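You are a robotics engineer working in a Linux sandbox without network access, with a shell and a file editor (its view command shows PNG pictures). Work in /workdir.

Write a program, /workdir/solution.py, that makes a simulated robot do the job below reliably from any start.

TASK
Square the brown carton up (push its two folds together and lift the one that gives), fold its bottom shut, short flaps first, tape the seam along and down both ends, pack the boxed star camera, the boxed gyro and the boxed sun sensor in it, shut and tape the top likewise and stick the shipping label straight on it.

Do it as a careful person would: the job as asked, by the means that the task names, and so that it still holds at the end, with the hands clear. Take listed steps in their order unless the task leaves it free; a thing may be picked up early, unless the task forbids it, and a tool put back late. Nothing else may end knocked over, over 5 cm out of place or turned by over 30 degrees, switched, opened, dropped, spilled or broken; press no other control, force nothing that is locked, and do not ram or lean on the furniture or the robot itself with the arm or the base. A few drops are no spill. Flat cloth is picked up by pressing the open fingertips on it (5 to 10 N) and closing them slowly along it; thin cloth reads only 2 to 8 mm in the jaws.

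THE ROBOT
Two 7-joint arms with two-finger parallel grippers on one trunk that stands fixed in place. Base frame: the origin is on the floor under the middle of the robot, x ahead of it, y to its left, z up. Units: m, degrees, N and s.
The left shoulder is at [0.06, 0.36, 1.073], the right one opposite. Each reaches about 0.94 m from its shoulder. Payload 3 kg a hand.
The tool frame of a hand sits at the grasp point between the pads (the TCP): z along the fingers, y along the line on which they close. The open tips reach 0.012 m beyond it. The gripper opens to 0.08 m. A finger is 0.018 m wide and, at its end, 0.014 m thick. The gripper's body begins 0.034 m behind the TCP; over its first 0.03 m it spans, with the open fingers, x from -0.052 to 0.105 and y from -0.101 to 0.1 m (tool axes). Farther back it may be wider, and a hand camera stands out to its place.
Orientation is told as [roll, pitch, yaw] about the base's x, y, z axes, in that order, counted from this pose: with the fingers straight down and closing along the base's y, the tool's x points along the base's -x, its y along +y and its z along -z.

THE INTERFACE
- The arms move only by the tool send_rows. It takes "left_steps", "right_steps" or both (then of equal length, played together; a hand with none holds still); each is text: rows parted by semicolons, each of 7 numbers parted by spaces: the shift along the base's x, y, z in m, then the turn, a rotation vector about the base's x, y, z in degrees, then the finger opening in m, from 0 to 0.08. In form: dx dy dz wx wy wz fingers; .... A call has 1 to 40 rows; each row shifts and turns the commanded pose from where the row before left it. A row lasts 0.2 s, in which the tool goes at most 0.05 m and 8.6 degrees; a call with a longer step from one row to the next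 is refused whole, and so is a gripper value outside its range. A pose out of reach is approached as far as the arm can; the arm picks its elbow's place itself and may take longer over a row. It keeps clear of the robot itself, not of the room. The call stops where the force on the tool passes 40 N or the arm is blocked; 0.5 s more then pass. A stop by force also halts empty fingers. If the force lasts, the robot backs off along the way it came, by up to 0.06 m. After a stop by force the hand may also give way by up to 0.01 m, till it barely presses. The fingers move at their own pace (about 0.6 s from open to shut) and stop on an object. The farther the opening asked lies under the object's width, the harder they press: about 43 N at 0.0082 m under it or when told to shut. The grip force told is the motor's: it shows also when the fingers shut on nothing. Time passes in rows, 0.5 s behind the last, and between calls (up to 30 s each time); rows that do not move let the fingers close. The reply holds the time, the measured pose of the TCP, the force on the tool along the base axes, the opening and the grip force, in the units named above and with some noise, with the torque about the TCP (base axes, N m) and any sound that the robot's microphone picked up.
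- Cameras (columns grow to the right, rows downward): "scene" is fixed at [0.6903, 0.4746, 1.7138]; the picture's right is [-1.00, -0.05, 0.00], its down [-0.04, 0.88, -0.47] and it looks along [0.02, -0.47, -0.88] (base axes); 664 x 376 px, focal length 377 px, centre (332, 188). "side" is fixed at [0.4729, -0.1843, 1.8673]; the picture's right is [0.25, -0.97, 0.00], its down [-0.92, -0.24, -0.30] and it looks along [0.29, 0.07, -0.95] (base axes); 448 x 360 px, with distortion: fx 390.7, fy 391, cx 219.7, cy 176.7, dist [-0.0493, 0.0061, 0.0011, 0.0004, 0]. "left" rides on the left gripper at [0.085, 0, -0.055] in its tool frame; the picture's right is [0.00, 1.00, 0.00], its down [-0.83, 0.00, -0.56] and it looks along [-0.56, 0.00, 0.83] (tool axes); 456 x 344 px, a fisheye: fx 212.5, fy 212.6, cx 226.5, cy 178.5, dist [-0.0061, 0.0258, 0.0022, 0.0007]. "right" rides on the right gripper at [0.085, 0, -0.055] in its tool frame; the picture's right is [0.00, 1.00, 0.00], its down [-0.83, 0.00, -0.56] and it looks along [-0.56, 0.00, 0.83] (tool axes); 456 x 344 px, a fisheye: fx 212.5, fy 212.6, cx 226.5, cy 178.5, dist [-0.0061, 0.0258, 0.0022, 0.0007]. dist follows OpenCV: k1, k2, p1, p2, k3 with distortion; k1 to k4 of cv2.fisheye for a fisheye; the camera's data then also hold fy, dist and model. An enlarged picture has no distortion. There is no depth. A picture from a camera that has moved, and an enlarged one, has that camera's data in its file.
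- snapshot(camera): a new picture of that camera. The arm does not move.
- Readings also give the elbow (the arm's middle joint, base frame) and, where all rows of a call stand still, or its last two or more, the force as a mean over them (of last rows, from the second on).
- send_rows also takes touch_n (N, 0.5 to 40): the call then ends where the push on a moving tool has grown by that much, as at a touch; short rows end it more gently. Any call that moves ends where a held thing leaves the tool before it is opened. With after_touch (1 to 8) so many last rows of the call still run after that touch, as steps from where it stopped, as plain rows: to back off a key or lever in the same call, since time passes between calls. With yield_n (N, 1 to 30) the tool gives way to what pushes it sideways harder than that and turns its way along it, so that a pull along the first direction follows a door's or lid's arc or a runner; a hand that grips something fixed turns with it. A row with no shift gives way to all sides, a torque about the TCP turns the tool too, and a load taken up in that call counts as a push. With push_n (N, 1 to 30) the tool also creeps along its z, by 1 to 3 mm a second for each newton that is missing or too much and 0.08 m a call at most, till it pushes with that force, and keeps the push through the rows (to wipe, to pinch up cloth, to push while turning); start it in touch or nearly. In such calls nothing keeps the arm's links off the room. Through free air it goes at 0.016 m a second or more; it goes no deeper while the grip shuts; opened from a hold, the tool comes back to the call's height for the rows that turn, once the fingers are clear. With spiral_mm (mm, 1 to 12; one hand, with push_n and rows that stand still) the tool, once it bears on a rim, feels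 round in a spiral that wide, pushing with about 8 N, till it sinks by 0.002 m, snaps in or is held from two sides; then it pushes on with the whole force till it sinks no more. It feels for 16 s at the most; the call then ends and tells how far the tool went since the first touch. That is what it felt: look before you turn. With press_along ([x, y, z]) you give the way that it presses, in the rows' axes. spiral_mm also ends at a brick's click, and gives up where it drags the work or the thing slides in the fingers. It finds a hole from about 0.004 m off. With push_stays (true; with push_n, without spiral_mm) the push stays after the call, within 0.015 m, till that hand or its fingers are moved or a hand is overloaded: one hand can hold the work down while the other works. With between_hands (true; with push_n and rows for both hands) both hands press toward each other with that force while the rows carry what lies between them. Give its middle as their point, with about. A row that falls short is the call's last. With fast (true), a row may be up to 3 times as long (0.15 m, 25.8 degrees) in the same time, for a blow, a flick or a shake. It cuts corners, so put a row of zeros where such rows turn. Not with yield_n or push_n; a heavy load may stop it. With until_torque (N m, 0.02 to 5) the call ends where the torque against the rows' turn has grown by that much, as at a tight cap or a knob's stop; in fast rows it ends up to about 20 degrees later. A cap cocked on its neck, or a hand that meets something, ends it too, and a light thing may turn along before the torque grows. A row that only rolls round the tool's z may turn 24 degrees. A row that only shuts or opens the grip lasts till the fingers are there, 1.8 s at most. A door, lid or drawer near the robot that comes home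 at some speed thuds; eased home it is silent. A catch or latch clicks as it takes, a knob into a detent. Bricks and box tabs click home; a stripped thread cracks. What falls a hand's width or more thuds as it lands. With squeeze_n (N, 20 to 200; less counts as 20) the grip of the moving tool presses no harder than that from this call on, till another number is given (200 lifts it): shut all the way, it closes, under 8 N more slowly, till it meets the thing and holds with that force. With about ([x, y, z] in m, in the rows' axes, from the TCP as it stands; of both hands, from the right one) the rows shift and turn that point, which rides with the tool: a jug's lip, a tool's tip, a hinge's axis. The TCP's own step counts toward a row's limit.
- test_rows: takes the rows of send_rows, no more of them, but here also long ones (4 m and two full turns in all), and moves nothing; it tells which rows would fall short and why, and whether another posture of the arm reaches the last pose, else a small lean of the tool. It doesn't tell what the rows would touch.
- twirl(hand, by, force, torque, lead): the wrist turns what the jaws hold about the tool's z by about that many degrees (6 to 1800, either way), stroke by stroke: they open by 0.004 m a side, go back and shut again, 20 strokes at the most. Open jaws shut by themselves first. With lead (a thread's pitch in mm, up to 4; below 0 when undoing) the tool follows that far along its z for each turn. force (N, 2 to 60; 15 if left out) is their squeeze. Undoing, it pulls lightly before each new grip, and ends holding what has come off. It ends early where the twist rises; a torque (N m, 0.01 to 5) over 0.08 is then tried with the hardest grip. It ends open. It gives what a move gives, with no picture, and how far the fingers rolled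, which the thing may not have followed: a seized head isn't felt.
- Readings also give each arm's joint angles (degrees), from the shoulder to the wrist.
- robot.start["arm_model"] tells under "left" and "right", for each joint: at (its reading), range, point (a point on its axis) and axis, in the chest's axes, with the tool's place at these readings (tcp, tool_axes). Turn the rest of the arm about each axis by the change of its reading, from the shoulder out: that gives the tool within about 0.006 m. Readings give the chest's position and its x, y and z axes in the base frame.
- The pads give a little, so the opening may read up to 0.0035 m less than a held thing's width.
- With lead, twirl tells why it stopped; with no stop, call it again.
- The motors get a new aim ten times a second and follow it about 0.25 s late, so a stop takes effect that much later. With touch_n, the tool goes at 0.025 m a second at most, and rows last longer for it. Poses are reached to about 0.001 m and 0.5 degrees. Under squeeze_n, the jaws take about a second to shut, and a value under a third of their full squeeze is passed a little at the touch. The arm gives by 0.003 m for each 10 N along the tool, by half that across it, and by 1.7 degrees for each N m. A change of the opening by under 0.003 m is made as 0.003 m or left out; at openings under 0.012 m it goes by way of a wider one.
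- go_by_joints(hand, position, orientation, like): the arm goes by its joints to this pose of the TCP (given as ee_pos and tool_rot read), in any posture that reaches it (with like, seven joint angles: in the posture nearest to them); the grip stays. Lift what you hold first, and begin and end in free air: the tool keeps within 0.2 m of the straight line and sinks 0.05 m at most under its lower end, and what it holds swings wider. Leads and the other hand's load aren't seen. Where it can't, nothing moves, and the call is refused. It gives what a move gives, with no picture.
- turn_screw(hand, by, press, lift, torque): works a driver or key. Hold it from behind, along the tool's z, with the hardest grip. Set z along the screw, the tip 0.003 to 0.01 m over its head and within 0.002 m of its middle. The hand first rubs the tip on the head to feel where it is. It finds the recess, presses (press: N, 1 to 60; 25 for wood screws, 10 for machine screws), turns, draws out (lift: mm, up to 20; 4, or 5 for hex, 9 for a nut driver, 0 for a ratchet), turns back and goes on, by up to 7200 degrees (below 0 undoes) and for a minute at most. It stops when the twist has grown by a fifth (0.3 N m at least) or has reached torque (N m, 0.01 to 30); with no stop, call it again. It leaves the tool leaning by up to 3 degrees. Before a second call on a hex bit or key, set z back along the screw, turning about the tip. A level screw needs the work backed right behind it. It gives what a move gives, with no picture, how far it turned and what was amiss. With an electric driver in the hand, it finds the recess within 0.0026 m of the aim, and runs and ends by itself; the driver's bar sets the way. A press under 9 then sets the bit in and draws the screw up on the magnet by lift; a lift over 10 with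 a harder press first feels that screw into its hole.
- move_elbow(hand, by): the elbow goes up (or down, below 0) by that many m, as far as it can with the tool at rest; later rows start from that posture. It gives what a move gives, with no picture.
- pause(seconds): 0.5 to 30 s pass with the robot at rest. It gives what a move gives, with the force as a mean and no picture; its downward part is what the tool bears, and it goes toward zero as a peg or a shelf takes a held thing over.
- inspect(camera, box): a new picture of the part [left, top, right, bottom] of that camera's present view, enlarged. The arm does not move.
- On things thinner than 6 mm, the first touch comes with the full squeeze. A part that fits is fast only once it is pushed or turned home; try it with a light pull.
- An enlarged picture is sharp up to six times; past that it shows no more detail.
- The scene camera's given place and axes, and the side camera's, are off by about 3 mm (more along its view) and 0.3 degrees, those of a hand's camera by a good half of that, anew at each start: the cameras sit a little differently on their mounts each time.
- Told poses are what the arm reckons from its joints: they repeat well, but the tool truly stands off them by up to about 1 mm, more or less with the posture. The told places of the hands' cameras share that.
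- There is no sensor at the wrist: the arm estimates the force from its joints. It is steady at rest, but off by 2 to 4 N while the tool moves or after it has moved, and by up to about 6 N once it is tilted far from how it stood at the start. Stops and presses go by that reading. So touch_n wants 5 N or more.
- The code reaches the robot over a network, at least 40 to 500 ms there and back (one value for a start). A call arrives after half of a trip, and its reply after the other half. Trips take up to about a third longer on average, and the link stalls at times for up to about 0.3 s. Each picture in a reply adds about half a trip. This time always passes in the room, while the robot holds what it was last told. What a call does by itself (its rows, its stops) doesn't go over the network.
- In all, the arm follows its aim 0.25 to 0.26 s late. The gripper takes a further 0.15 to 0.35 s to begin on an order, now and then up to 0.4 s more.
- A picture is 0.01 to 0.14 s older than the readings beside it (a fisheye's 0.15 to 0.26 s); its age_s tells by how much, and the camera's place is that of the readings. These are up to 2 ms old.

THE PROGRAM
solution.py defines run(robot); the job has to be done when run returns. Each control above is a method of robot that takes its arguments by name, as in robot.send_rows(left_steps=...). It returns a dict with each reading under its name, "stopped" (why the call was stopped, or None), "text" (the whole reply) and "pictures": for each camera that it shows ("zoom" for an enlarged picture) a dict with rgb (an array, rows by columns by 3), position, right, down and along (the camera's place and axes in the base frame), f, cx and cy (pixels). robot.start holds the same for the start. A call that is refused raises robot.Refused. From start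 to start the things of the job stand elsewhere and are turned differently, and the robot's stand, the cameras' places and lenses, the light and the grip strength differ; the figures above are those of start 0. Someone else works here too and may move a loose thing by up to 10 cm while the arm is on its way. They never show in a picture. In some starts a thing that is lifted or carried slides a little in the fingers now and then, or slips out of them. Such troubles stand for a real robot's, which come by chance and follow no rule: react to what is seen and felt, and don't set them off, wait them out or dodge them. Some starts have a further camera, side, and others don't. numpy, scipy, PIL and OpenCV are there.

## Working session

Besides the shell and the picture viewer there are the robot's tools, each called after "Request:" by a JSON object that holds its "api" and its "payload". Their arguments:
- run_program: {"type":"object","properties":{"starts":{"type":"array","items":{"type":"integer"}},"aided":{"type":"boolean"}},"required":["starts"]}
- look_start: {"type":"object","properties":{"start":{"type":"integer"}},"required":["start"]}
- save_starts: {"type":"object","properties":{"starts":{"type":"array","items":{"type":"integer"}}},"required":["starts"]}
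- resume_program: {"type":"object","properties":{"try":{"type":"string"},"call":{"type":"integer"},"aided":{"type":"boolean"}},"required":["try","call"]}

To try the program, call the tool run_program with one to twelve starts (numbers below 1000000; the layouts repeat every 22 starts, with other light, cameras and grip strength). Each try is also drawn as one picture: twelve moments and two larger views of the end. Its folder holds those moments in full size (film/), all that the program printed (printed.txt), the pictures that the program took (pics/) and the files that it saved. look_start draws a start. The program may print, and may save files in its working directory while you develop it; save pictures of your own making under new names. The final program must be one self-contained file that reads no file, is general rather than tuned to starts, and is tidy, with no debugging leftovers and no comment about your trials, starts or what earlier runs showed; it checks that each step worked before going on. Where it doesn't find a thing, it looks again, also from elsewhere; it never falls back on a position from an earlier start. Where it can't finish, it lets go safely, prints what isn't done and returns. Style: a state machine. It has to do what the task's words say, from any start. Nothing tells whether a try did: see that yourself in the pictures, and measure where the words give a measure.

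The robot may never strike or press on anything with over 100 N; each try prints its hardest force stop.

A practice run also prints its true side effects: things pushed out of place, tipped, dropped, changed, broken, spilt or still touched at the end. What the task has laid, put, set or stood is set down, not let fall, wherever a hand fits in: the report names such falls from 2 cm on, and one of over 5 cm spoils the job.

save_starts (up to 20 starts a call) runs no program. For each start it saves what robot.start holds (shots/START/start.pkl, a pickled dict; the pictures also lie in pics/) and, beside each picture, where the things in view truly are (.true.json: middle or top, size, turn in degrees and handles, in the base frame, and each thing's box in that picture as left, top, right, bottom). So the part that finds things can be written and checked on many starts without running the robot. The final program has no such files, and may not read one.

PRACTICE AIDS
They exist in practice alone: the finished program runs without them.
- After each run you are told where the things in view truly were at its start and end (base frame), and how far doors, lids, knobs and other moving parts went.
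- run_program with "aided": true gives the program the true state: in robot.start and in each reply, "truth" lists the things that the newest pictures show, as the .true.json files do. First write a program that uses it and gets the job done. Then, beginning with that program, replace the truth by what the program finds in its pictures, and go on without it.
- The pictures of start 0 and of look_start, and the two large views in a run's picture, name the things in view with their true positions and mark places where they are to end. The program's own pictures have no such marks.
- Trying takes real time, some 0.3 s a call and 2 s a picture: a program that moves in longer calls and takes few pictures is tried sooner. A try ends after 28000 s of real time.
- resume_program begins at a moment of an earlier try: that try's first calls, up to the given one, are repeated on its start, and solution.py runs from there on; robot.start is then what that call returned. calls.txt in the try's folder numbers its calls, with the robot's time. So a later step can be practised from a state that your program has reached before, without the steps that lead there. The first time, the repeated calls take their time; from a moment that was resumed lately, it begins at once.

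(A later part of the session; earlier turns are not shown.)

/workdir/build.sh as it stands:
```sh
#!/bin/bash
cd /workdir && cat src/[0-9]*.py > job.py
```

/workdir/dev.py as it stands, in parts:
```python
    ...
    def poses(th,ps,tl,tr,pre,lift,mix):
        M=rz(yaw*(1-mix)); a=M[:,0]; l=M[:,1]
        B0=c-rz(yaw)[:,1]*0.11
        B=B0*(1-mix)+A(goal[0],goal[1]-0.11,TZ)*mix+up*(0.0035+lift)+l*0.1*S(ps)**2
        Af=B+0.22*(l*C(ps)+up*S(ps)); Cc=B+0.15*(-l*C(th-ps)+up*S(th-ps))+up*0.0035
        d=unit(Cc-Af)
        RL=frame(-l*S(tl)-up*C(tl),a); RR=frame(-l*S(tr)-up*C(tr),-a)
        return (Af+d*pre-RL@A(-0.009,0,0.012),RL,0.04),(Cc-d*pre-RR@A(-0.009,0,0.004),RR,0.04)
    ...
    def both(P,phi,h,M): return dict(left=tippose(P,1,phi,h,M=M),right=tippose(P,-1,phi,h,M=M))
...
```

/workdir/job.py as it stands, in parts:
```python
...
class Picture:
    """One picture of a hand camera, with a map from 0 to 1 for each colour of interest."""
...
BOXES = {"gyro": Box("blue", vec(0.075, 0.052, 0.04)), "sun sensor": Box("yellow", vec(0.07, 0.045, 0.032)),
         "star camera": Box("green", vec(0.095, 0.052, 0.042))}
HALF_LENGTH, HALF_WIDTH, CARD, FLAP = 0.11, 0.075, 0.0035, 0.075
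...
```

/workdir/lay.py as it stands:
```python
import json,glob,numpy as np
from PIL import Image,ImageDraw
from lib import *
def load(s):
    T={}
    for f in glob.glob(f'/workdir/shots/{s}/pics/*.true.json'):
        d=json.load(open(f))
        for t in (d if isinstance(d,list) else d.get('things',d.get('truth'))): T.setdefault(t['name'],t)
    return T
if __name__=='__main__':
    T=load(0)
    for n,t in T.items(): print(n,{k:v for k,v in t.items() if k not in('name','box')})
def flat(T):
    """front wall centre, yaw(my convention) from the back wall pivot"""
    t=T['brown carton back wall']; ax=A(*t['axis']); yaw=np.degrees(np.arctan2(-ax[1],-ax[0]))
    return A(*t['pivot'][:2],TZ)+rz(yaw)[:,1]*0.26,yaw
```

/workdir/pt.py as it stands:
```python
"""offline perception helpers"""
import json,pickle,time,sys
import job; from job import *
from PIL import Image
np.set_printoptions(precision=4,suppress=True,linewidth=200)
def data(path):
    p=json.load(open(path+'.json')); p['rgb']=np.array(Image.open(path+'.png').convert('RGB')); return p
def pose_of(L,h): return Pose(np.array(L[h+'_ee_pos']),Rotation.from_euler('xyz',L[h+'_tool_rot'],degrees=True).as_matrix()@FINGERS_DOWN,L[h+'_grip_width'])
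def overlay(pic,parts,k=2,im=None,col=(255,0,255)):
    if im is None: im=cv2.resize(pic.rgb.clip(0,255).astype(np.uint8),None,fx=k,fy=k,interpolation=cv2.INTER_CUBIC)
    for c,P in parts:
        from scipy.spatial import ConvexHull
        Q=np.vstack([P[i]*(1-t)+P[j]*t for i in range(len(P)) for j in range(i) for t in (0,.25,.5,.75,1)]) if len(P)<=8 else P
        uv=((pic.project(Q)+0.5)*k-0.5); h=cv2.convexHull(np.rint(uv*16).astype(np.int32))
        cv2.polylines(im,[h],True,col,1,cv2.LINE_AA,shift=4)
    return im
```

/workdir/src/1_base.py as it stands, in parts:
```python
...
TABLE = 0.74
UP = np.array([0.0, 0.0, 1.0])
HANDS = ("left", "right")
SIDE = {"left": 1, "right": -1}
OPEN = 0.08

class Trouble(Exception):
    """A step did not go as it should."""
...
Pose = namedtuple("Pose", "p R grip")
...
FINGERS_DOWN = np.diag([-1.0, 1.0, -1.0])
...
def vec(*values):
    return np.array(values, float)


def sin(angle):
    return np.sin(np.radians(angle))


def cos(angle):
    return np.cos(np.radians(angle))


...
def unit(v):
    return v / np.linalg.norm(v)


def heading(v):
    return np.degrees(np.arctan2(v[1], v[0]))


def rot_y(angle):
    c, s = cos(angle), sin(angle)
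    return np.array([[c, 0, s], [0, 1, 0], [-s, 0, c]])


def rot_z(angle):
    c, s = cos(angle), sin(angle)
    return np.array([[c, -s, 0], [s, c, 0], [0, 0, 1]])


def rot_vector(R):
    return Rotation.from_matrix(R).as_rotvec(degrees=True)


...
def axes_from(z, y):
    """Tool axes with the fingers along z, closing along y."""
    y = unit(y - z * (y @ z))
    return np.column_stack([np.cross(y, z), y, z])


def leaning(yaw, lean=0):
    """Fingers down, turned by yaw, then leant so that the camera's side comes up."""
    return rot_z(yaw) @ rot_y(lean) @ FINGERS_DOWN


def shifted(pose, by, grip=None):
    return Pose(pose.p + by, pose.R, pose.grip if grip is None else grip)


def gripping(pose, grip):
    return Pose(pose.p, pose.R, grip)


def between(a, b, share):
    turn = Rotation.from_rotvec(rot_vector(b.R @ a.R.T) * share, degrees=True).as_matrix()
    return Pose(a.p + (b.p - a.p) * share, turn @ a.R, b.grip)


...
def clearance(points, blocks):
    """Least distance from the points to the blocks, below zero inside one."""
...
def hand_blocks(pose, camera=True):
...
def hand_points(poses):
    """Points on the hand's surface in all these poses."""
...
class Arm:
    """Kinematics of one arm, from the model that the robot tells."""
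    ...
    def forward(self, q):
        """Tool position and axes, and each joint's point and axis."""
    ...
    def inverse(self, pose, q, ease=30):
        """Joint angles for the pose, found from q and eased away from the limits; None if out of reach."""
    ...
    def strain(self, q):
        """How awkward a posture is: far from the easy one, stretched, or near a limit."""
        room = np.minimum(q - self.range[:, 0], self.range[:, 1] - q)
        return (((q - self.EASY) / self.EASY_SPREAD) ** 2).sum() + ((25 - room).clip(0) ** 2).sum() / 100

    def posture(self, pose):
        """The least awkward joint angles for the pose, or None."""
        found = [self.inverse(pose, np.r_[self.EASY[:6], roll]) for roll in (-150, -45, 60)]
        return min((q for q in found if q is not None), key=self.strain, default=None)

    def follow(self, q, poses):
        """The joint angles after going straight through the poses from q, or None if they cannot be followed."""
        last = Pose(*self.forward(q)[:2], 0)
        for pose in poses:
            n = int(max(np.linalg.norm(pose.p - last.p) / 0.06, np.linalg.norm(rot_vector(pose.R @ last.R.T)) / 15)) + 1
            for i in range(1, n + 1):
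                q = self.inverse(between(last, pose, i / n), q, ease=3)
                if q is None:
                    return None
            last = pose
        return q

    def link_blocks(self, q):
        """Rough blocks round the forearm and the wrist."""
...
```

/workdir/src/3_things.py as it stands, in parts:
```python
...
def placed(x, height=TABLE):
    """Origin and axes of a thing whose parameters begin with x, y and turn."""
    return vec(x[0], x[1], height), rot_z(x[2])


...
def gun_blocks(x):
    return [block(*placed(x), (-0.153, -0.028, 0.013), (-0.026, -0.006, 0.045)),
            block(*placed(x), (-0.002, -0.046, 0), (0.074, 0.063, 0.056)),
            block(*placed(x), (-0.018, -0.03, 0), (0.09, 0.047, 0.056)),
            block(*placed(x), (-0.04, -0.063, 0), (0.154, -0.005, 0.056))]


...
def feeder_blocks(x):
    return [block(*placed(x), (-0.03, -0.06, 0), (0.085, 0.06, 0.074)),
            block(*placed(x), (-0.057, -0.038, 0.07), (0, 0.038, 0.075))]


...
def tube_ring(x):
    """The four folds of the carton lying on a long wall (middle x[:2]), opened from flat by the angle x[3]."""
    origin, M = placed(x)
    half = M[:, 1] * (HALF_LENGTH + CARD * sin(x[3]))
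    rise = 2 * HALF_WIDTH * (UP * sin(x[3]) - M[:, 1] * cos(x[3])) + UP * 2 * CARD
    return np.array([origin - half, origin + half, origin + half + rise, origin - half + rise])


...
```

```bash
cd /workdir && python3 - <<'E'
s=open('src/1_base.py').read()
s=s.replace('''def leaning(yaw, lean=0):
    """Fingers down, turned by yaw, then leant so that the camera's side comes up."""
    return rot_z(yaw) @ rot_y(lean) @ FINGERS_DOWN
''','''def leaning(toward, lean=0):
    """Fingers down with the camera's side toward a level direction, then tilted so that this side comes up."""
    return rot_z(heading(toward) + 180) @ rot_y(lean) @ FINGERS_DOWN
''')
s=s.replace('''UP = np.array([0.0, 0.0, 1.0])
HANDS = ("left", "right")
SIDE = {"left": 1, "right": -1}
''','''AHEAD, LEFT, UP = np.eye(3)
HANDS = ("left", "right")
SIDE = {"left": 1, "right": -1}
OTHER = {"left": "right", "right": "left"}
''')
s=s.replace('''def between(a, b, share):
    turn = Rotation.from_rotvec(rot_vector(b.R @ a.R.T) * share, degrees=True).as_matrix()
    return Pose(a.p + (b.p - a.p) * share, turn @ a.R, b.grip)
''','''def raised(pose, height):
    return shifted(pose, UP * max(0, height - pose.p[2]))


def strides(a, b, length, angle):
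    """How many strides of at most this length and angle lead from pose a to pose b."""
    turn = np.linalg.norm(rot_vector(b.R @ a.R.T))
    return max(1, int(np.ceil(max(np.linalg.norm(b.p - a.p) / length, turn / angle) - 1e-6)))


def divided(a, b, n):
    """The n poses in equal strides after a up to b."""
    turn = np.radians(rot_vector(b.R @ a.R.T))
    return [Pose(a.p + (b.p - a.p) * i / n, cv2.Rodrigues(turn * i / n)[0] @ a.R, b.grip) for i in range(1, n + 1)]


def densely(poses, length=0.03, angle=10):
    return poses[:1] + [p for a, b in zip(poses, poses[1:]) for p in divided(a, b, strides(a, b, length, angle))]
''')
s=s.replace('''        last = Pose(*self.forward(q)[:2], 0)
        for pose in poses:
            n = int(max(np.linalg.norm(pose.p - last.p) / 0.06, np.linalg.norm(rot_vector(pose.R @ last.R.T)) / 15)) + 1
            for i in range(1, n + 1):
                q = self.inverse(between(last, pose, i / n), q, ease=3)
                if q is None:
                    return None
            last = pose
        return q
''','''        for pose in densely([Pose(*self.forward(q)[:2], 0), *poses], 0.06, 15)[1:]:
            q = self.inverse(pose, q, ease=3)
            if q is None:
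                return None
        return q
''')
open('src/1_base.py','w').write(s)
E
cat > src/4_body.py <<'E'


# ---------------------------------------------------------------- moving

def solo(hand, *poses):
    return [{hand: pose} for pose in poses]


def both_shifted(step, up=0.0, outward=0.0):
    return {hand: shifted(pose, UP * up + LEFT * SIDE[hand] * outward) for hand, pose in step.items()}


class Body:
    """The robot. A step of a move gives a pose for one hand or for both."""

    ROW_TIME = 0.2
    SAFE_HEIGHT = 1.07

    def __init__(self, robot):
        self.robot, self.readings = robot, dict(robot.start)
        self.arms = {hand: Arm(robot.start, hand) for hand in HANDS}
        self.aim = {hand: gripping(self.pose(hand), OPEN) for hand in HANDS}
        self.load = {hand: np.empty((0, 3)) for hand in HANDS}
        self.white = {}

    def pose(self, hand):
        turn = Rotation.from_euler("xyz", self.readings[hand + "_tool_rot"], degrees=True).as_matrix()
        return Pose(vec(*self.readings[hand + "_ee_pos"]), turn @ FINGERS_DOWN, self.readings[hand + "_grip_width"])

    def joints(self, hand):
        return vec(*self.readings[hand + "_joint angles"])

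    def force(self, hand):
        return vec(*self.readings[hand + "_force"])

    def blocks(self, hand):
        return hand_blocks(self.pose(hand)) + self.arms[hand].link_blocks(self.joints(hand))

    def wait(self, seconds):
        self.readings.update(self.robot.pause(seconds=seconds))

    def look(self, *hands):
        return [self.picture(hand, self.robot.snapshot(camera=hand)["pictures"][hand]) for hand in hands]

    def picture(self, hand, data):
        picture = Picture(data, hand_blocks(self.pose(hand), camera=False) + self.blocks(OTHER[hand]),
                          self.white.get(hand))
        self.white[hand] = picture.white
        return picture

    def move(self, steps, speed=0.24, spin=42, dwell=0, touch=None):
        """Go straight from step to step. With touch, tell whether a push of that many newtons ended the move."""
        paths = {hand: [self.aim[hand]] for hand in HANDS if any(hand in step for step in steps)}
        for step in steps:
            ends = {hand: step.get(hand, path[-1]) for hand, path in paths.items()}
            n = max(strides(paths[h][-1], ends[h], speed * self.ROW_TIME, spin * self.ROW_TIME) for h in paths)
            for hand, path in paths.items():
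                path += divided(path[-1], ends[hand], n)
        for path in paths.values():
            path += path[-1:] * dwell
        for first in range(0, len(path) - 1, 40):
            if self.send({hand: path[first:first + 41] for hand, path in paths.items()}, touch):
                return True
        return False

    def send(self, paths, touch):
        rows = {hand + "_steps": "; ".join(" ".join(f"{v:.5f}" for v in (*(b.p - a.p), *rot_vector(b.R @ a.R.T), b.grip))
                                           for a, b in zip(path, path[1:])) for hand, path in paths.items()}
        reply = self.robot.send_rows(**rows, **({"touch_n": touch} if touch else {}))
        self.readings.update(reply)
        self.aim.update({hand: path[-1] for hand, path in paths.items()})
        short = any(np.linalg.norm(self.pose(hand).p - self.aim[hand].p) > 0.025 for hand in paths)
        if not reply["stopped"] and not short:
            return False
        self.aim = {hand: gripping(self.pose(hand), self.aim[hand].grip) for hand in HANDS}
        if touch and "as much as was asked" in (reply["stopped"] or ""):
            return True
        raise Trouble(reply["stopped"] or "a pose is out of reach")

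    def set_grip(self, hand, grip):
        self.move(solo(hand, gripping(self.aim[hand], grip)), dwell=3)

    def go_by_joints(self, hand, pose, like):
        angles = Rotation.from_matrix(pose.R @ FINGERS_DOWN).as_euler("xyz", degrees=True)
        reply = self.robot.go_by_joints(hand=hand, position=pose.p.tolist(), orientation=angles.tolist(),
                                        like=[float(a) for a in like])
        self.readings.update(reply)
        arrived = not reply["stopped"] and strides(self.pose(hand), pose, 0.004, 2) == 1
        self.aim[hand] = gripping(pose if arrived else self.pose(hand), self.aim[hand].grip)
        if reply["stopped"]:
            raise Trouble(reply["stopped"])

    def swept(self, hand, poses):
        return np.vstack([hand_points(poses)] + [pose.p + self.load[hand] @ pose.R.T for pose in poses])

    def route(self, hand, goal, obstacles):
        """Three poses that lead to the goal, as low as is clear of the obstacles."""
        start = self.aim[hand]
        needed = min(0.03, clearance(self.swept(hand, [start, goal]), obstacles)) - 0.004
        for height in (0, 0.92, 0.97, 1.02, 1.07, 1.12):
            route = [raised(start, height), raised(goal, height), goal]
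            if clearance(self.swept(hand, densely([start, *route])), obstacles) >= needed:
                break
        return route

    def travel(self, goals, obstacles, like=None):
        """Bring the hands to their goals through free air, by the joints where rows would end in a poor posture."""
        routes = {}
        for hand, goal in goals.items():
            arm, route = self.arms[hand], self.route(hand, goal, obstacles)
            best = arm.posture(goal) if like is None else arm.inverse(goal, like, ease=0)
            if best is None:
                raise Trouble("a pose is out of reach")
            reached = arm.follow(self.joints(hand), route)
            if reached is None or like is not None or arm.strain(reached) > arm.strain(best) + 2:
                self.change_posture(hand, goal, best)
                route = self.route(hand, goal, obstacles)
            routes[hand] = route
        self.move([{hand: route[i] for hand, route in routes.items()} for i in range(3)])

    def change_posture(self, hand, goal, posture):
        """High above the table, go by the joints to a pose from which rows lead to the goal in this posture."""
        def aloft(pose):
            inward = AHEAD * min(0, 0.7 - pose.p[0]) * (pose.p[2] < self.SAFE_HEIGHT)
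            return shifted(raised(pose, self.SAFE_HEIGHT), inward)

        if self.aim[hand].p[2] < self.SAFE_HEIGHT:
            self.move(solo(hand, raised(self.aim[hand], 0.92), aloft(self.aim[hand])))
        like = self.arms[hand].follow(posture, [aloft(goal)])
        self.go_by_joints(hand, aloft(goal), posture if like is None else like)
E
cat > src/5_paths.py <<'E'


# ---------------------------------------------------------------- how the hands work the carton

WORK_X = 0.66
TAPE_X, TAPE_TURN = 0.643, 72
SHUT = 0.0075
GUN_GRIP = vec(-0.037, -0.0165, 0.029)
GUN_ROLLER = vec(-0.1795, -0.0335, 0)
TAPE_POSTURE = vec(-47, 54, 59, 88, 61, 52, 90)
PINCH_POSTURE = vec(1, 46, 4, 94, -116, 27, 43)

Packing = namedtuple("Packing", "long_grip lean overhang across floor")
PACKING = {"gyro": Packing(False, 28, 0.025, 0.013, 0.0), "sun sensor": Packing(True, 28, 0.0, 0.032, 0.0),
           "star camera": Packing(False, 12, 0.008, -0.012, BOXES["gyro"].size[2])}


def touching(point, normal, R, grip, finger=0):
    """Pose in which the fingertips, or only the one on the given side, touch a face at this point."""
    tip = point + normal * (0.009 * abs(normal @ R[:, 0]) + 0.007 * abs(finger * normal @ R[:, 1]))
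    return Pose(tip - R @ vec(0, finger * (grip / 2 + 0.007), 0.012), R, grip)


def back_at(point, R, grip, depth=0.012):
    """Pose with the fingers' side that faces away from the camera at the point."""
    return Pose(point - R @ vec(-0.009, 0, depth), R, grip)


Squaring = namedtuple("Squaring", "opening roll left_tilt right_tilt squeeze lift carried")
BESIDE_FOLDS = Squaring(2, 0, 10, 10, -0.007, 0, 0)
SQUARING = [Squaring(*stage) for stage in (
    (2, 0, 10, 10, 0.01, 0, 0), (10, 0, 10, 10, 0.01, 0, 0), (30, 0, 10, 15, 0.005, 0, 0), (55, 2, 14, 20, 0.002, 0, 0),
    (90, 15, 28, 20, 0, 0.005, 0), (115, 32, 33, 13, 0, 0.01, 1), (134, 48, 36, 3, 0, 0.01, 1),
    (115, 30, 35, 13, 0, 0.003, 1), (100, 14, 36, 20, 0, 0, 1), (90, 8, 33, 20, 0, 0, 1), (85, 8, 30, 20, -0.02, 0, 1))]


def squaring_step(x, work_y, along, stage):
    """The hands on the two folds of the carton that lay at x: it opens, rolls over its right edge and is carried."""
    M = rot_z(x[2] * (1 - stage.carried))
    left = M[:, 1]
    edge = placed(x)[0] - rot_z(x[2])[:, 1] * HALF_LENGTH
    edge += (vec(WORK_X, work_y - HALF_LENGTH, TABLE) - edge) * stage.carried
    edge += UP * (CARD + stage.lift) + left * 0.1 * sin(stage.roll) ** 2 + M[:, 0] * along
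    low = edge + 2 * HALF_LENGTH * (left * cos(stage.roll) + UP * sin(stage.roll))
    rise = stage.opening - stage.roll
    high = edge + 2 * HALF_WIDTH * (UP * sin(rise) - left * cos(rise)) + UP * CARD
    push = unit(high - low) * stage.squeeze
    return {"left": back_at(low + push, leaning(left, -stage.left_tilt), 0.04),
            "right": back_at(high - push, leaning(-left, stage.right_tilt), 0.04, 0.004)}


def squaring_steps(x, work_y, along, stages):
    return [squaring_step(x, work_y, along, Squaring(*between))
            for a, b in zip(stages, stages[1:]) for between in np.linspace(a, b, 6)[1:]]


Tipping = namedtuple("Tipping", "half start end turn roll height")


def tipping(form, x, work_y):
    """How both hands, pressing on two walls, turn the carton that is in this form a quarter away from the robot."""
    if form == "lying":
        ring = tube_ring(x)
        return Tipping(HALF_LENGTH + CARD, ring.mean(0), vec(WORK_X, work_y, TABLE + 0.1255), x[2], 35, TABLE + 0.16)
    if form == "bottom":
        return Tipping(HALF_WIDTH + CARD, placed(x, TABLE + 0.126)[0], vec(WORK_X + 0.01, work_y, TABLE + 0.1135),
                       x[2] - 90, 30, TABLE + 0.185)
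    origin, M = placed(x, TABLE + 0.1135)
    return Tipping(HALF_WIDTH + CARD, origin - M[:, 0] * 0.025, vec(WORK_X + 0.01, work_y, TABLE + 0.079), x[2], 35,
                   TABLE + 0.175)


def tipping_step(tip, share, gap, height=None, lift=0.0):
    middle = tip.start + (tip.end - tip.start) * share
    middle[2] = (height or middle[2]) + lift
    M = rot_z(tip.turn * (1 - share)) @ rot_y(90 * share - tip.roll)
    return {hand: back_at(middle + M[:, 1] * side * (tip.half + gap), M @ leaning(LEFT * side, -45), 0.03)
            for hand, side in SIDE.items()}


def short_flap_step(rim, M, angle, radius, tilt, gap=0.0):
    """Each hand's inner finger on the outside of a short flap that leans in by the angle."""
    step = {}
    for hand, side in SIDE.items():
        out = M[:, 1] * side
        normal = out * cos(angle) + UP * sin(angle)
        point = rim + out * HALF_LENGTH + (UP * cos(angle) - out * sin(angle)) * radius + normal * (CARD + gap)
        step[hand] = touching(point, normal, axes_from(-UP * cos(tilt) - out * sin(tilt), M[:, 1]), OPEN, -side)
    return step


def long_flap_step(rim, M, angle, radius, tilt, gap=0.0, inside=False):
    """Each hand's fingertips on the outside or the inside of a long flap that leans in by the angle."""
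    step = {}
    for hand, side in SIDE.items():
        out = M[:, 0] * side
        normal = (out * cos(angle) + UP * sin(angle)) * (-1 if inside else 1)
        point = rim + UP * 0.004 + out * HALF_WIDTH + (UP * cos(angle) - out * sin(angle)) * radius
        point += normal * (gap if inside else gap + CARD)
        step[hand] = touching(point, normal, leaning(out, -tilt), 0.06 if inside else OPEN)
    return step


def flap_pinch(rim, turn, short, angle, grip, back=0.0):
    """The fingers astride the middle of the short flap on the seam's positive end, or of the negative long flap."""
    out = rot_z(turn) @ (LEFT if short else -AHEAD)
    hinge = rim + (out * HALF_LENGTH if short else out * HALF_WIDTH + UP * 0.004)
    along, normal = UP * cos(angle) - out * sin(angle), out * cos(angle) + UP * sin(angle)
    return Pose(hinge + normal * CARD / 2 + along * (0.065 + back), axes_from(-along, normal), grip)


def gun_grip(x, grip):
    origin, M = placed(x)
    return Pose(origin + M @ GUN_GRIP, leaning(-M[:, 0]), grip)


def taping_pose(top, M, along, up, angle):
    """The gun's roller at this place on the seam's plane, with the gun's nose swung forward by the angle."""
    nose, side = M[:, 1] * sin(angle) - UP * cos(angle), -M[:, 1] * cos(angle) - UP * sin(angle)
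    R = np.column_stack([-nose, side, np.cross(-nose, side)])
    return Pose(top + M[:, 1] * along + UP * up - R @ GUN_ROLLER, R, 0.0)


def box_grip(name, x, toward, lean, overhang, grip=OPEN):
    """The fingers on a box's sides near its top, with its middle behind them by the overhang."""
    return Pose(placed(x, x[3] + BOXES[name].size[2] - 0.006)[0] + toward * overhang, leaning(toward, lean), grip)


def pinching(tip, ahead, pitch, grip):
    """The fingers one above the other, pointing ahead and down, with their tips at this place."""
    z = ahead * cos(pitch) - UP * sin(pitch)
    return Pose(tip - z * 0.012, axes_from(z, UP), grip)


def slipped(pose, slip):
    """Where the hand would be, had it gone along with a thing that slipped by (x, z, turn) between its pads."""
    return Pose(pose.p + pose.R @ vec(slip[0], 0, slip[1]), pose.R @ rot_y(slip[2]), pose.grip)


def making_up_for(pose, slip):
    R = pose.R @ rot_y(-slip[2])
    return Pose(pose.p - R @ vec(slip[0], 0, slip[1]), R, pose.grip)
E
./build.sh; cat > q1.py <<'E'
from pt import *
import lay
def truth_places(s):
    T={**lay.load(s+22),**lay.load(s)}
    P={}
    t=T['red tape gun']; P['gun']=vec(*t['centre'][:2],t['yaw'])
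    t=T['shipping label']; P['feeder']=vec(*t['centre'][:2],t['yaw']+90)
    for n in BOXES: t=T['boxed '+n]; P[n]=vec(*t['centre'][:2],t['yaw'],TABLE)
    p,y=lay.flat(T); P['lying']=vec(*p[:2],y,2)
    return P
if __name__=='__main__':
  for s in range(22):
    P=truth_places(s); x=P['lying']; fixed=gun_blocks(P['gun'])+feeder_blocks(P['feeder'])
    out=[]
    for al in (-0.035,0,0.035):
        st=[squaring_step(x,0,al,BESIDE_FOLDS)]+squaring_steps(x,0,al,SQUARING[:5])
        out.append([round(clearance(hand_points([q[h] for q in st]),fixed)*1000) for h in HANDS])
    o2=[]
    for y in np.arange(-0.08,0.13,0.04):
        st=squaring_steps(x,y,0,SQUARING[4:])
        for form,xx in (('lying',vec(WORK_X,y,0,85)),('on end',vec(WORK_X+0.01,y,0))):
            tp=tipping(form,xx,y); st+=[tipping_step(tp,sh,g) for sh in (0,1) for g in (0,0.02)]
        o2.append([round(clearance(hand_points([q[h] for q in st]),fixed)*1000) for h in HANDS])
    print(s,out,'|',o2)
E
python3 q1.py
```

```text
0 [[70, 2], [39, 2], [14, 2]] | [[66, -5], [41, 16], [32, 43], [25, 64], [14, 92], [0, 127]]
1 [[-10, -3], [-9, -13], [-3, -24]] | [[32, -28], [26, -27], [20, -25], [14, -12], [6, -6], [1, 2]]
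2 [[154, 23], [120, 23], [86, 23]] | [[141, -26], [111, -26], [87, -18], [72, 14], [57, 35], [50, 56]]
3 [[173, -6], [145, -18], [122, -26]] | [[163, -16], [132, -12], [103, -9], [68, 1], [44, 27], [38, 49]]
4 [[45, 23], [24, 23], [22, 23]] | [[57, -25], [51, -12], [44, -3], [37, 15], [0, 43], [-16, 80]]
5 [[77, 0], [93, -3], [109, -8]] | [[99, -3], [76, 8], [37, 29], [9, 57], [-6, 92], [-14, 127]]
6 [[31, 2], [11, 2], [5, 2]] | [[53, -28], [46, -26], [40, -26], [35, 8], [29, 25], [3, 50]]
7 [[94, 77], [94, 42], [94, 7]] | [[127, -16], [119, -14], [112, -13], [86, 9], [54, 28], [35, 49]]
8 [[114, -3], [90, -5], [75, -19]] | [[125, -28], [119, -26], [113, -26], [81, 1], [50, 22], [34, 46]]
9 [[68, -24], [43, -25], [26, -24]] | [[83, -28], [76, -27], [70, -27], [57, -13], [34, -3], [23, 4]]
10 [[121, -3], [105, -13], [82, -24]] | [[147, -25], [141, -24], [126, -20], [100, -13], [82, 15], [67, 30]]
11 [[31, 2], [11, 2], [5, 2]] | [[53, -28], [46, -26], [40, -26], [35, 8], [29, 25], [3, 50]]
12 [[122, -1], [95, -3], [75, -14]] | [[130, -28], [124, -26], [113, -25], [80, 9], [57, 23], [46, 48]]
13 [[96, 51], [64, 30], [40, 26]] | [[104, -20], [98, -17], [72, -3], [43, 21], [27, 44], [16, 62]]
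14 [[-6, 26], [-4, 23], [8, -2]] | [[11, -9], [6, 11], [-4, 40], [-26, 62], [-36, 90], [-37, 124]]
15 [[62, 65], [59, 62], [62, 40]] | [[89, 0], [82, 4], [72, 31], [45, 65], [29, 97], [22, 126]]
16 [[62, -1], [44, -3], [29, -12]] | [[86, -28], [79, -26], [73, -26], [60, 0], [40, 21], [27, 45]]Traceback (most recent call last):
  File "/workdir/q1.py", line 13, in <module>
    P=truth_places(s); x=P['lying']; fixed=gun_blocks(P['gun'])+feeder_blocks(P['feeder'])
  File "/workdir/q1.py", line 6, in truth_places
    t=T['red tape gun']; P['gun']=vec(*t['centre'][:2],t['yaw'])
      ~^^^^^^^^^^^^^^^^
KeyError: 'red tape gun'
```

```bash
cd /workdir && cat > q1.py <<'E'
from pt import *
import lay,os
def truth_places(s):
    T={}
    for k in sorted(map(int,os.listdir('shots'))):
        if k%22==s%22: T={**lay.load(k),**T}
    P={}
    if 'red tape gun' in T: t=T['red tape gun']; P['gun']=vec(*t['centre'][:2],t['yaw'])
    else: P['gun']={17:vec(0.866,-0.455,-10),21:vec(0.802,-0.221,13)}[s%22]
    t=T['shipping label']; P['feeder']=vec(*t['centre'][:2],t['yaw']+90)
    for n in BOXES: t=T['boxed '+n]; P[n]=vec(*t['centre'][:2],t['yaw'],TABLE)
    p,y=lay.flat(T); P['lying']=vec(*p[:2],y,2)
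    return P
if __name__=='__main__':
  low=lambda p:p[p[:,2]<TABLE+0.11]
  x0=vec(WORK_X,0,0,2)
  st=[squaring_step(x0,0,0,BESIDE_FOLDS)]+squaring_steps(x0,0,0,SQUARING)
  tp=tipping('lying',vec(WORK_X,0,0,85),0); st+=[tipping_step(tp,sh,g) for sh in (0,1) for g in (0,0.02)]
  A=low(hand_points([q[h] for q in st for h in HANDS]))
  tp=tipping('on end',vec(WORK_X+0.01,0,0),0); st=[tipping_step(tp,sh,g) for sh in (0,1) for g in (0,0.02)]
  tp=tipping('bottom',vec(TAPE_X,0,72),0); st+=[tipping_step(tp,sh,g) for sh in (1,) for g in (0,0.02)]
  B=low(hand_points([q[h] for q in st for h in HANDS]))
  print(len(A),len(B),A.min(0),A.max(0),B.min(0),B.max(0))
  for s in range(22):
    P=truth_places(s); x=P['lying']; fixed=feeder_blocks(P['feeder'])
    out=[]
    for al in (-0.06,0,0.06):
        q=squaring_step(x,0,al,BESIDE_FOLDS._replace(left_tilt=-25,right_tilt=25))
        out.append([round(clearance(hand_points([q[h]]),fixed+gun_blocks(P['gun']))*1000) for h in HANDS])
    print(s,P['feeder'].round(2),P['gun'].round(2),out,'|',[round(clearance(A+LEFT*y,fixed)*1000) for y in np.arange(-0.12,0.05,0.04)],[round(clearance(B+LEFT*y,fixed)*1000) for y in np.arange(-0.08,0.05,0.04)])
  start=pickle.load(open('shots/0/start.pkl','rb'))
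  for h in HANDS:
    arm=Arm(start,h)
    for y in (-0.1,-0.07,-0.04,0,0.04):
        o=[]
        for z in (0.78,1.0):
            q=arm.posture(Pose(vec(0.67,y+0.013,z),leaning(LEFT,28),0.08)); o.append(None if q is None else (q.round().astype(int).tolist(),round(arm.strain(q),1)))
        print(h,y,o)
  print(arm.range)
E
python3 q1.py
```

```text
18776 2664 [ 0.5193 -0.3749  0.74  ] [0.8013 0.2841 0.85  ] [ 0.527  -0.2944  0.7407] [0.8113 0.2944 0.8499]
0 [ 0.84  0.33 24.  ] [ 0.76 -0.35 -7.  ] [[122, 16], [83, 8], [68, 8]] | [149, 111, 76, 48, 28] [68, 41, 32, 25]
1 [ 0.78  0.42 -2.  ] [ 0.7  -0.21  4.  ] [[53, 5], [52, -9], [61, -22]] | [214, 177, 141, 107, 72] [149, 111, 74, 43]
2 [ 0.9   0.39 26.  ] [ 0.76 -0.26  8.  ] [[187, 36], [131, 30], [80, 31]] | [226, 191, 159, 130, 106] [142, 111, 87, 72]
3 [ 0.86  0.44 15.  ] [ 0.81 -0.22  2.  ] [[220, -2], [180, -16], [143, -21]] | [260, 222, 186, 149, 113] [173, 137, 103, 68]
4 [0.69 0.42 5.  ] [ 0.71 -0.31  8.  ] [[105, 38], [84, 38], [81, 39]] | [195, 156, 117, 79, 39] [157, 118, 82, 50]
5 [ 0.71  0.38 12.  ] [ 0.72 -0.36  6.  ] [[121, 25], [147, -2], [175, -18]] | [156, 116, 76, 37, 9] [122, 86, 52, 24]
6 [0.79 0.43 0.  ] [ 0.75 -0.25  5.  ] [[95, 17], [67, 10], [66, 6]] | [227, 190, 154, 121, 81] [160, 121, 83, 50]
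7 [  0.85   0.46 -20.  ] [ 0.8  -0.24 27.  ] [[155, 102], [155, 42], [155, -9]] | [282, 244, 207, 169, 132] [195, 158, 122, 86]
8 [  0.85   0.46 -22.  ] [ 0.74 -0.25 16.  ] [[175, 11], [144, -2], [128, -22]] | [275, 238, 200, 163, 126] [188, 151, 116, 81]
9 [0.82 0.44 5.  ] [ 0.7  -0.21  0.  ] [[127, -6], [95, -23], [80, -23]] | [247, 212, 173, 134, 95] [169, 130, 92, 57]
10 [  0.92   0.43 -22.  ] [ 0.78 -0.21  5.  ] [[172, -2], [144, -13], [101, -22]] | [280, 244, 208, 175, 145] [194, 158, 126, 100]
11 [0.79 0.43 0.  ] [ 0.75 -0.25  5.  ] [[95, 17], [67, 10], [66, 6]] | [227, 190, 154, 121, 81] [160, 121, 83, 50]
12 [ 0.87  0.45 22.  ] [ 0.73 -0.26  5.  ] [[181, 16], [146, -2], [130, -17]] | [274, 235, 198, 161, 126] [187, 149, 113, 80]
13 [  0.83   0.41 -17.  ] [ 0.78 -0.27 12.  ] [[137, 77], [94, 56], [67, 51]] | [229, 191, 153, 115, 77] [144, 107, 72, 43]
14 [0.76 0.29 8.  ] [  0.76  -0.34 -10.  ] [[55, 42], [54, 32], [74, -9]] | [83, 49, 19, -4, -12] [39, 17, 0, -26]
15 [ 0.84  0.42 14.  ] [  0.84  -0.34 -12.  ] [[125, 82], [120, 75], [128, 35]] | [229, 191, 153, 117, 81] [143, 106, 72, 45]
16 [0.85 0.44 3.  ] [ 0.75 -0.24 10.  ] [[125, 15], [98, -1], [89, -15]] | [253, 214, 176, 138, 103] [167, 129, 92, 60]
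17 [  0.91   0.2  -12.  ] [  0.87  -0.46 -10.  ] [[169, 82], [135, 30], [110, 21]] | [91, 68, 51, 51, 58] [61, 56, 35, 37]
18 [  0.92   0.41 -10.  ] [ 0.74 -0.27  4.  ] [[188, 40], [135, 41], [87, 46]] | [251, 216, 183, 153, 127] [166, 134, 107, 82]
19 [  0.83   0.33 -32.  ] [ 0.74 -0.36 -4.  ] [[122, 35], [102, 5], [83, -7]] | [147, 114, 80, 46, 13] [69, 43, 29, 18]
20 [0.67 0.45 9.  ] [ 0.77 -0.21 12.  ] [[95, 61], [124, 19], [160, -15]] | [223, 183, 144, 105, 66] [195, 156, 119, 83]
21 [  0.71   0.43 -16.  ] [ 0.8  -0.22 20.  ] [[96, 66], [93, 30], [96, -15]] | [206, 168, 129, 91, 53] [137, 100, 65, 38]
left -0.1 [None, None]
left -0.07 [([41, 79, -3, 31, -18, 88, -46], np.float64(3.0)), None]
left -0.04 [([37, 68, 2, 53, -25, 79, -43], np.float64(1.8)), ([38, 53, 2, 47, -23, 98, -50], np.float64(1.7))]
left 0 [([33, 61, 4, 66, -27, 73, -42], np.float64(1.3)), ([33, 44, 5, 63, -25, 91, -49], np.float64(1.2))]
left 0.04 [([29, 56, 4, 76, -29, 68, -42], np.float64(1.0)), ([28, 38, 7, 73, -27, 87, -49], np.float64(0.8))]
right -0.1 [([13, 44, 9, 102, 42, 32, 73], np.float64(1.0)), ([16, 21, 4, 104, 34, 50, 88], np.float64(0.6))]
right -0.07 [([16, 45, 8, 100, 42, 31, 76], np.float64(1.1)), ([19, 23, 3, 102, 33, 50, 91], np.float64(0.7))]
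right -0.04 [([19, 47, 7, 97, 41, 31, 79], np.float64(1.2)), ([23, 25, 2, 99, 34, 49, 93], np.float64(0.7))]
right 0 [([24, 49, 6, 93, 41, 32, 83], np.float64(1.3)), ([28, 27, -1, 95, 34, 49, 96], np.float64(0.9))]
right 0.04 [([28, 52, 4, 87, 41, 33, 87], np.float64(1.5)), ([34, 31, -5, 90, 35, 50, 99], np.float64(1.3))]
[[-164.  164.]
 [ -99.   99.]
 [-164.  164.]
 [   6.  174.]
 [-164.  164.]
 [ -33.  179.]
 [-209.  119.]]
```

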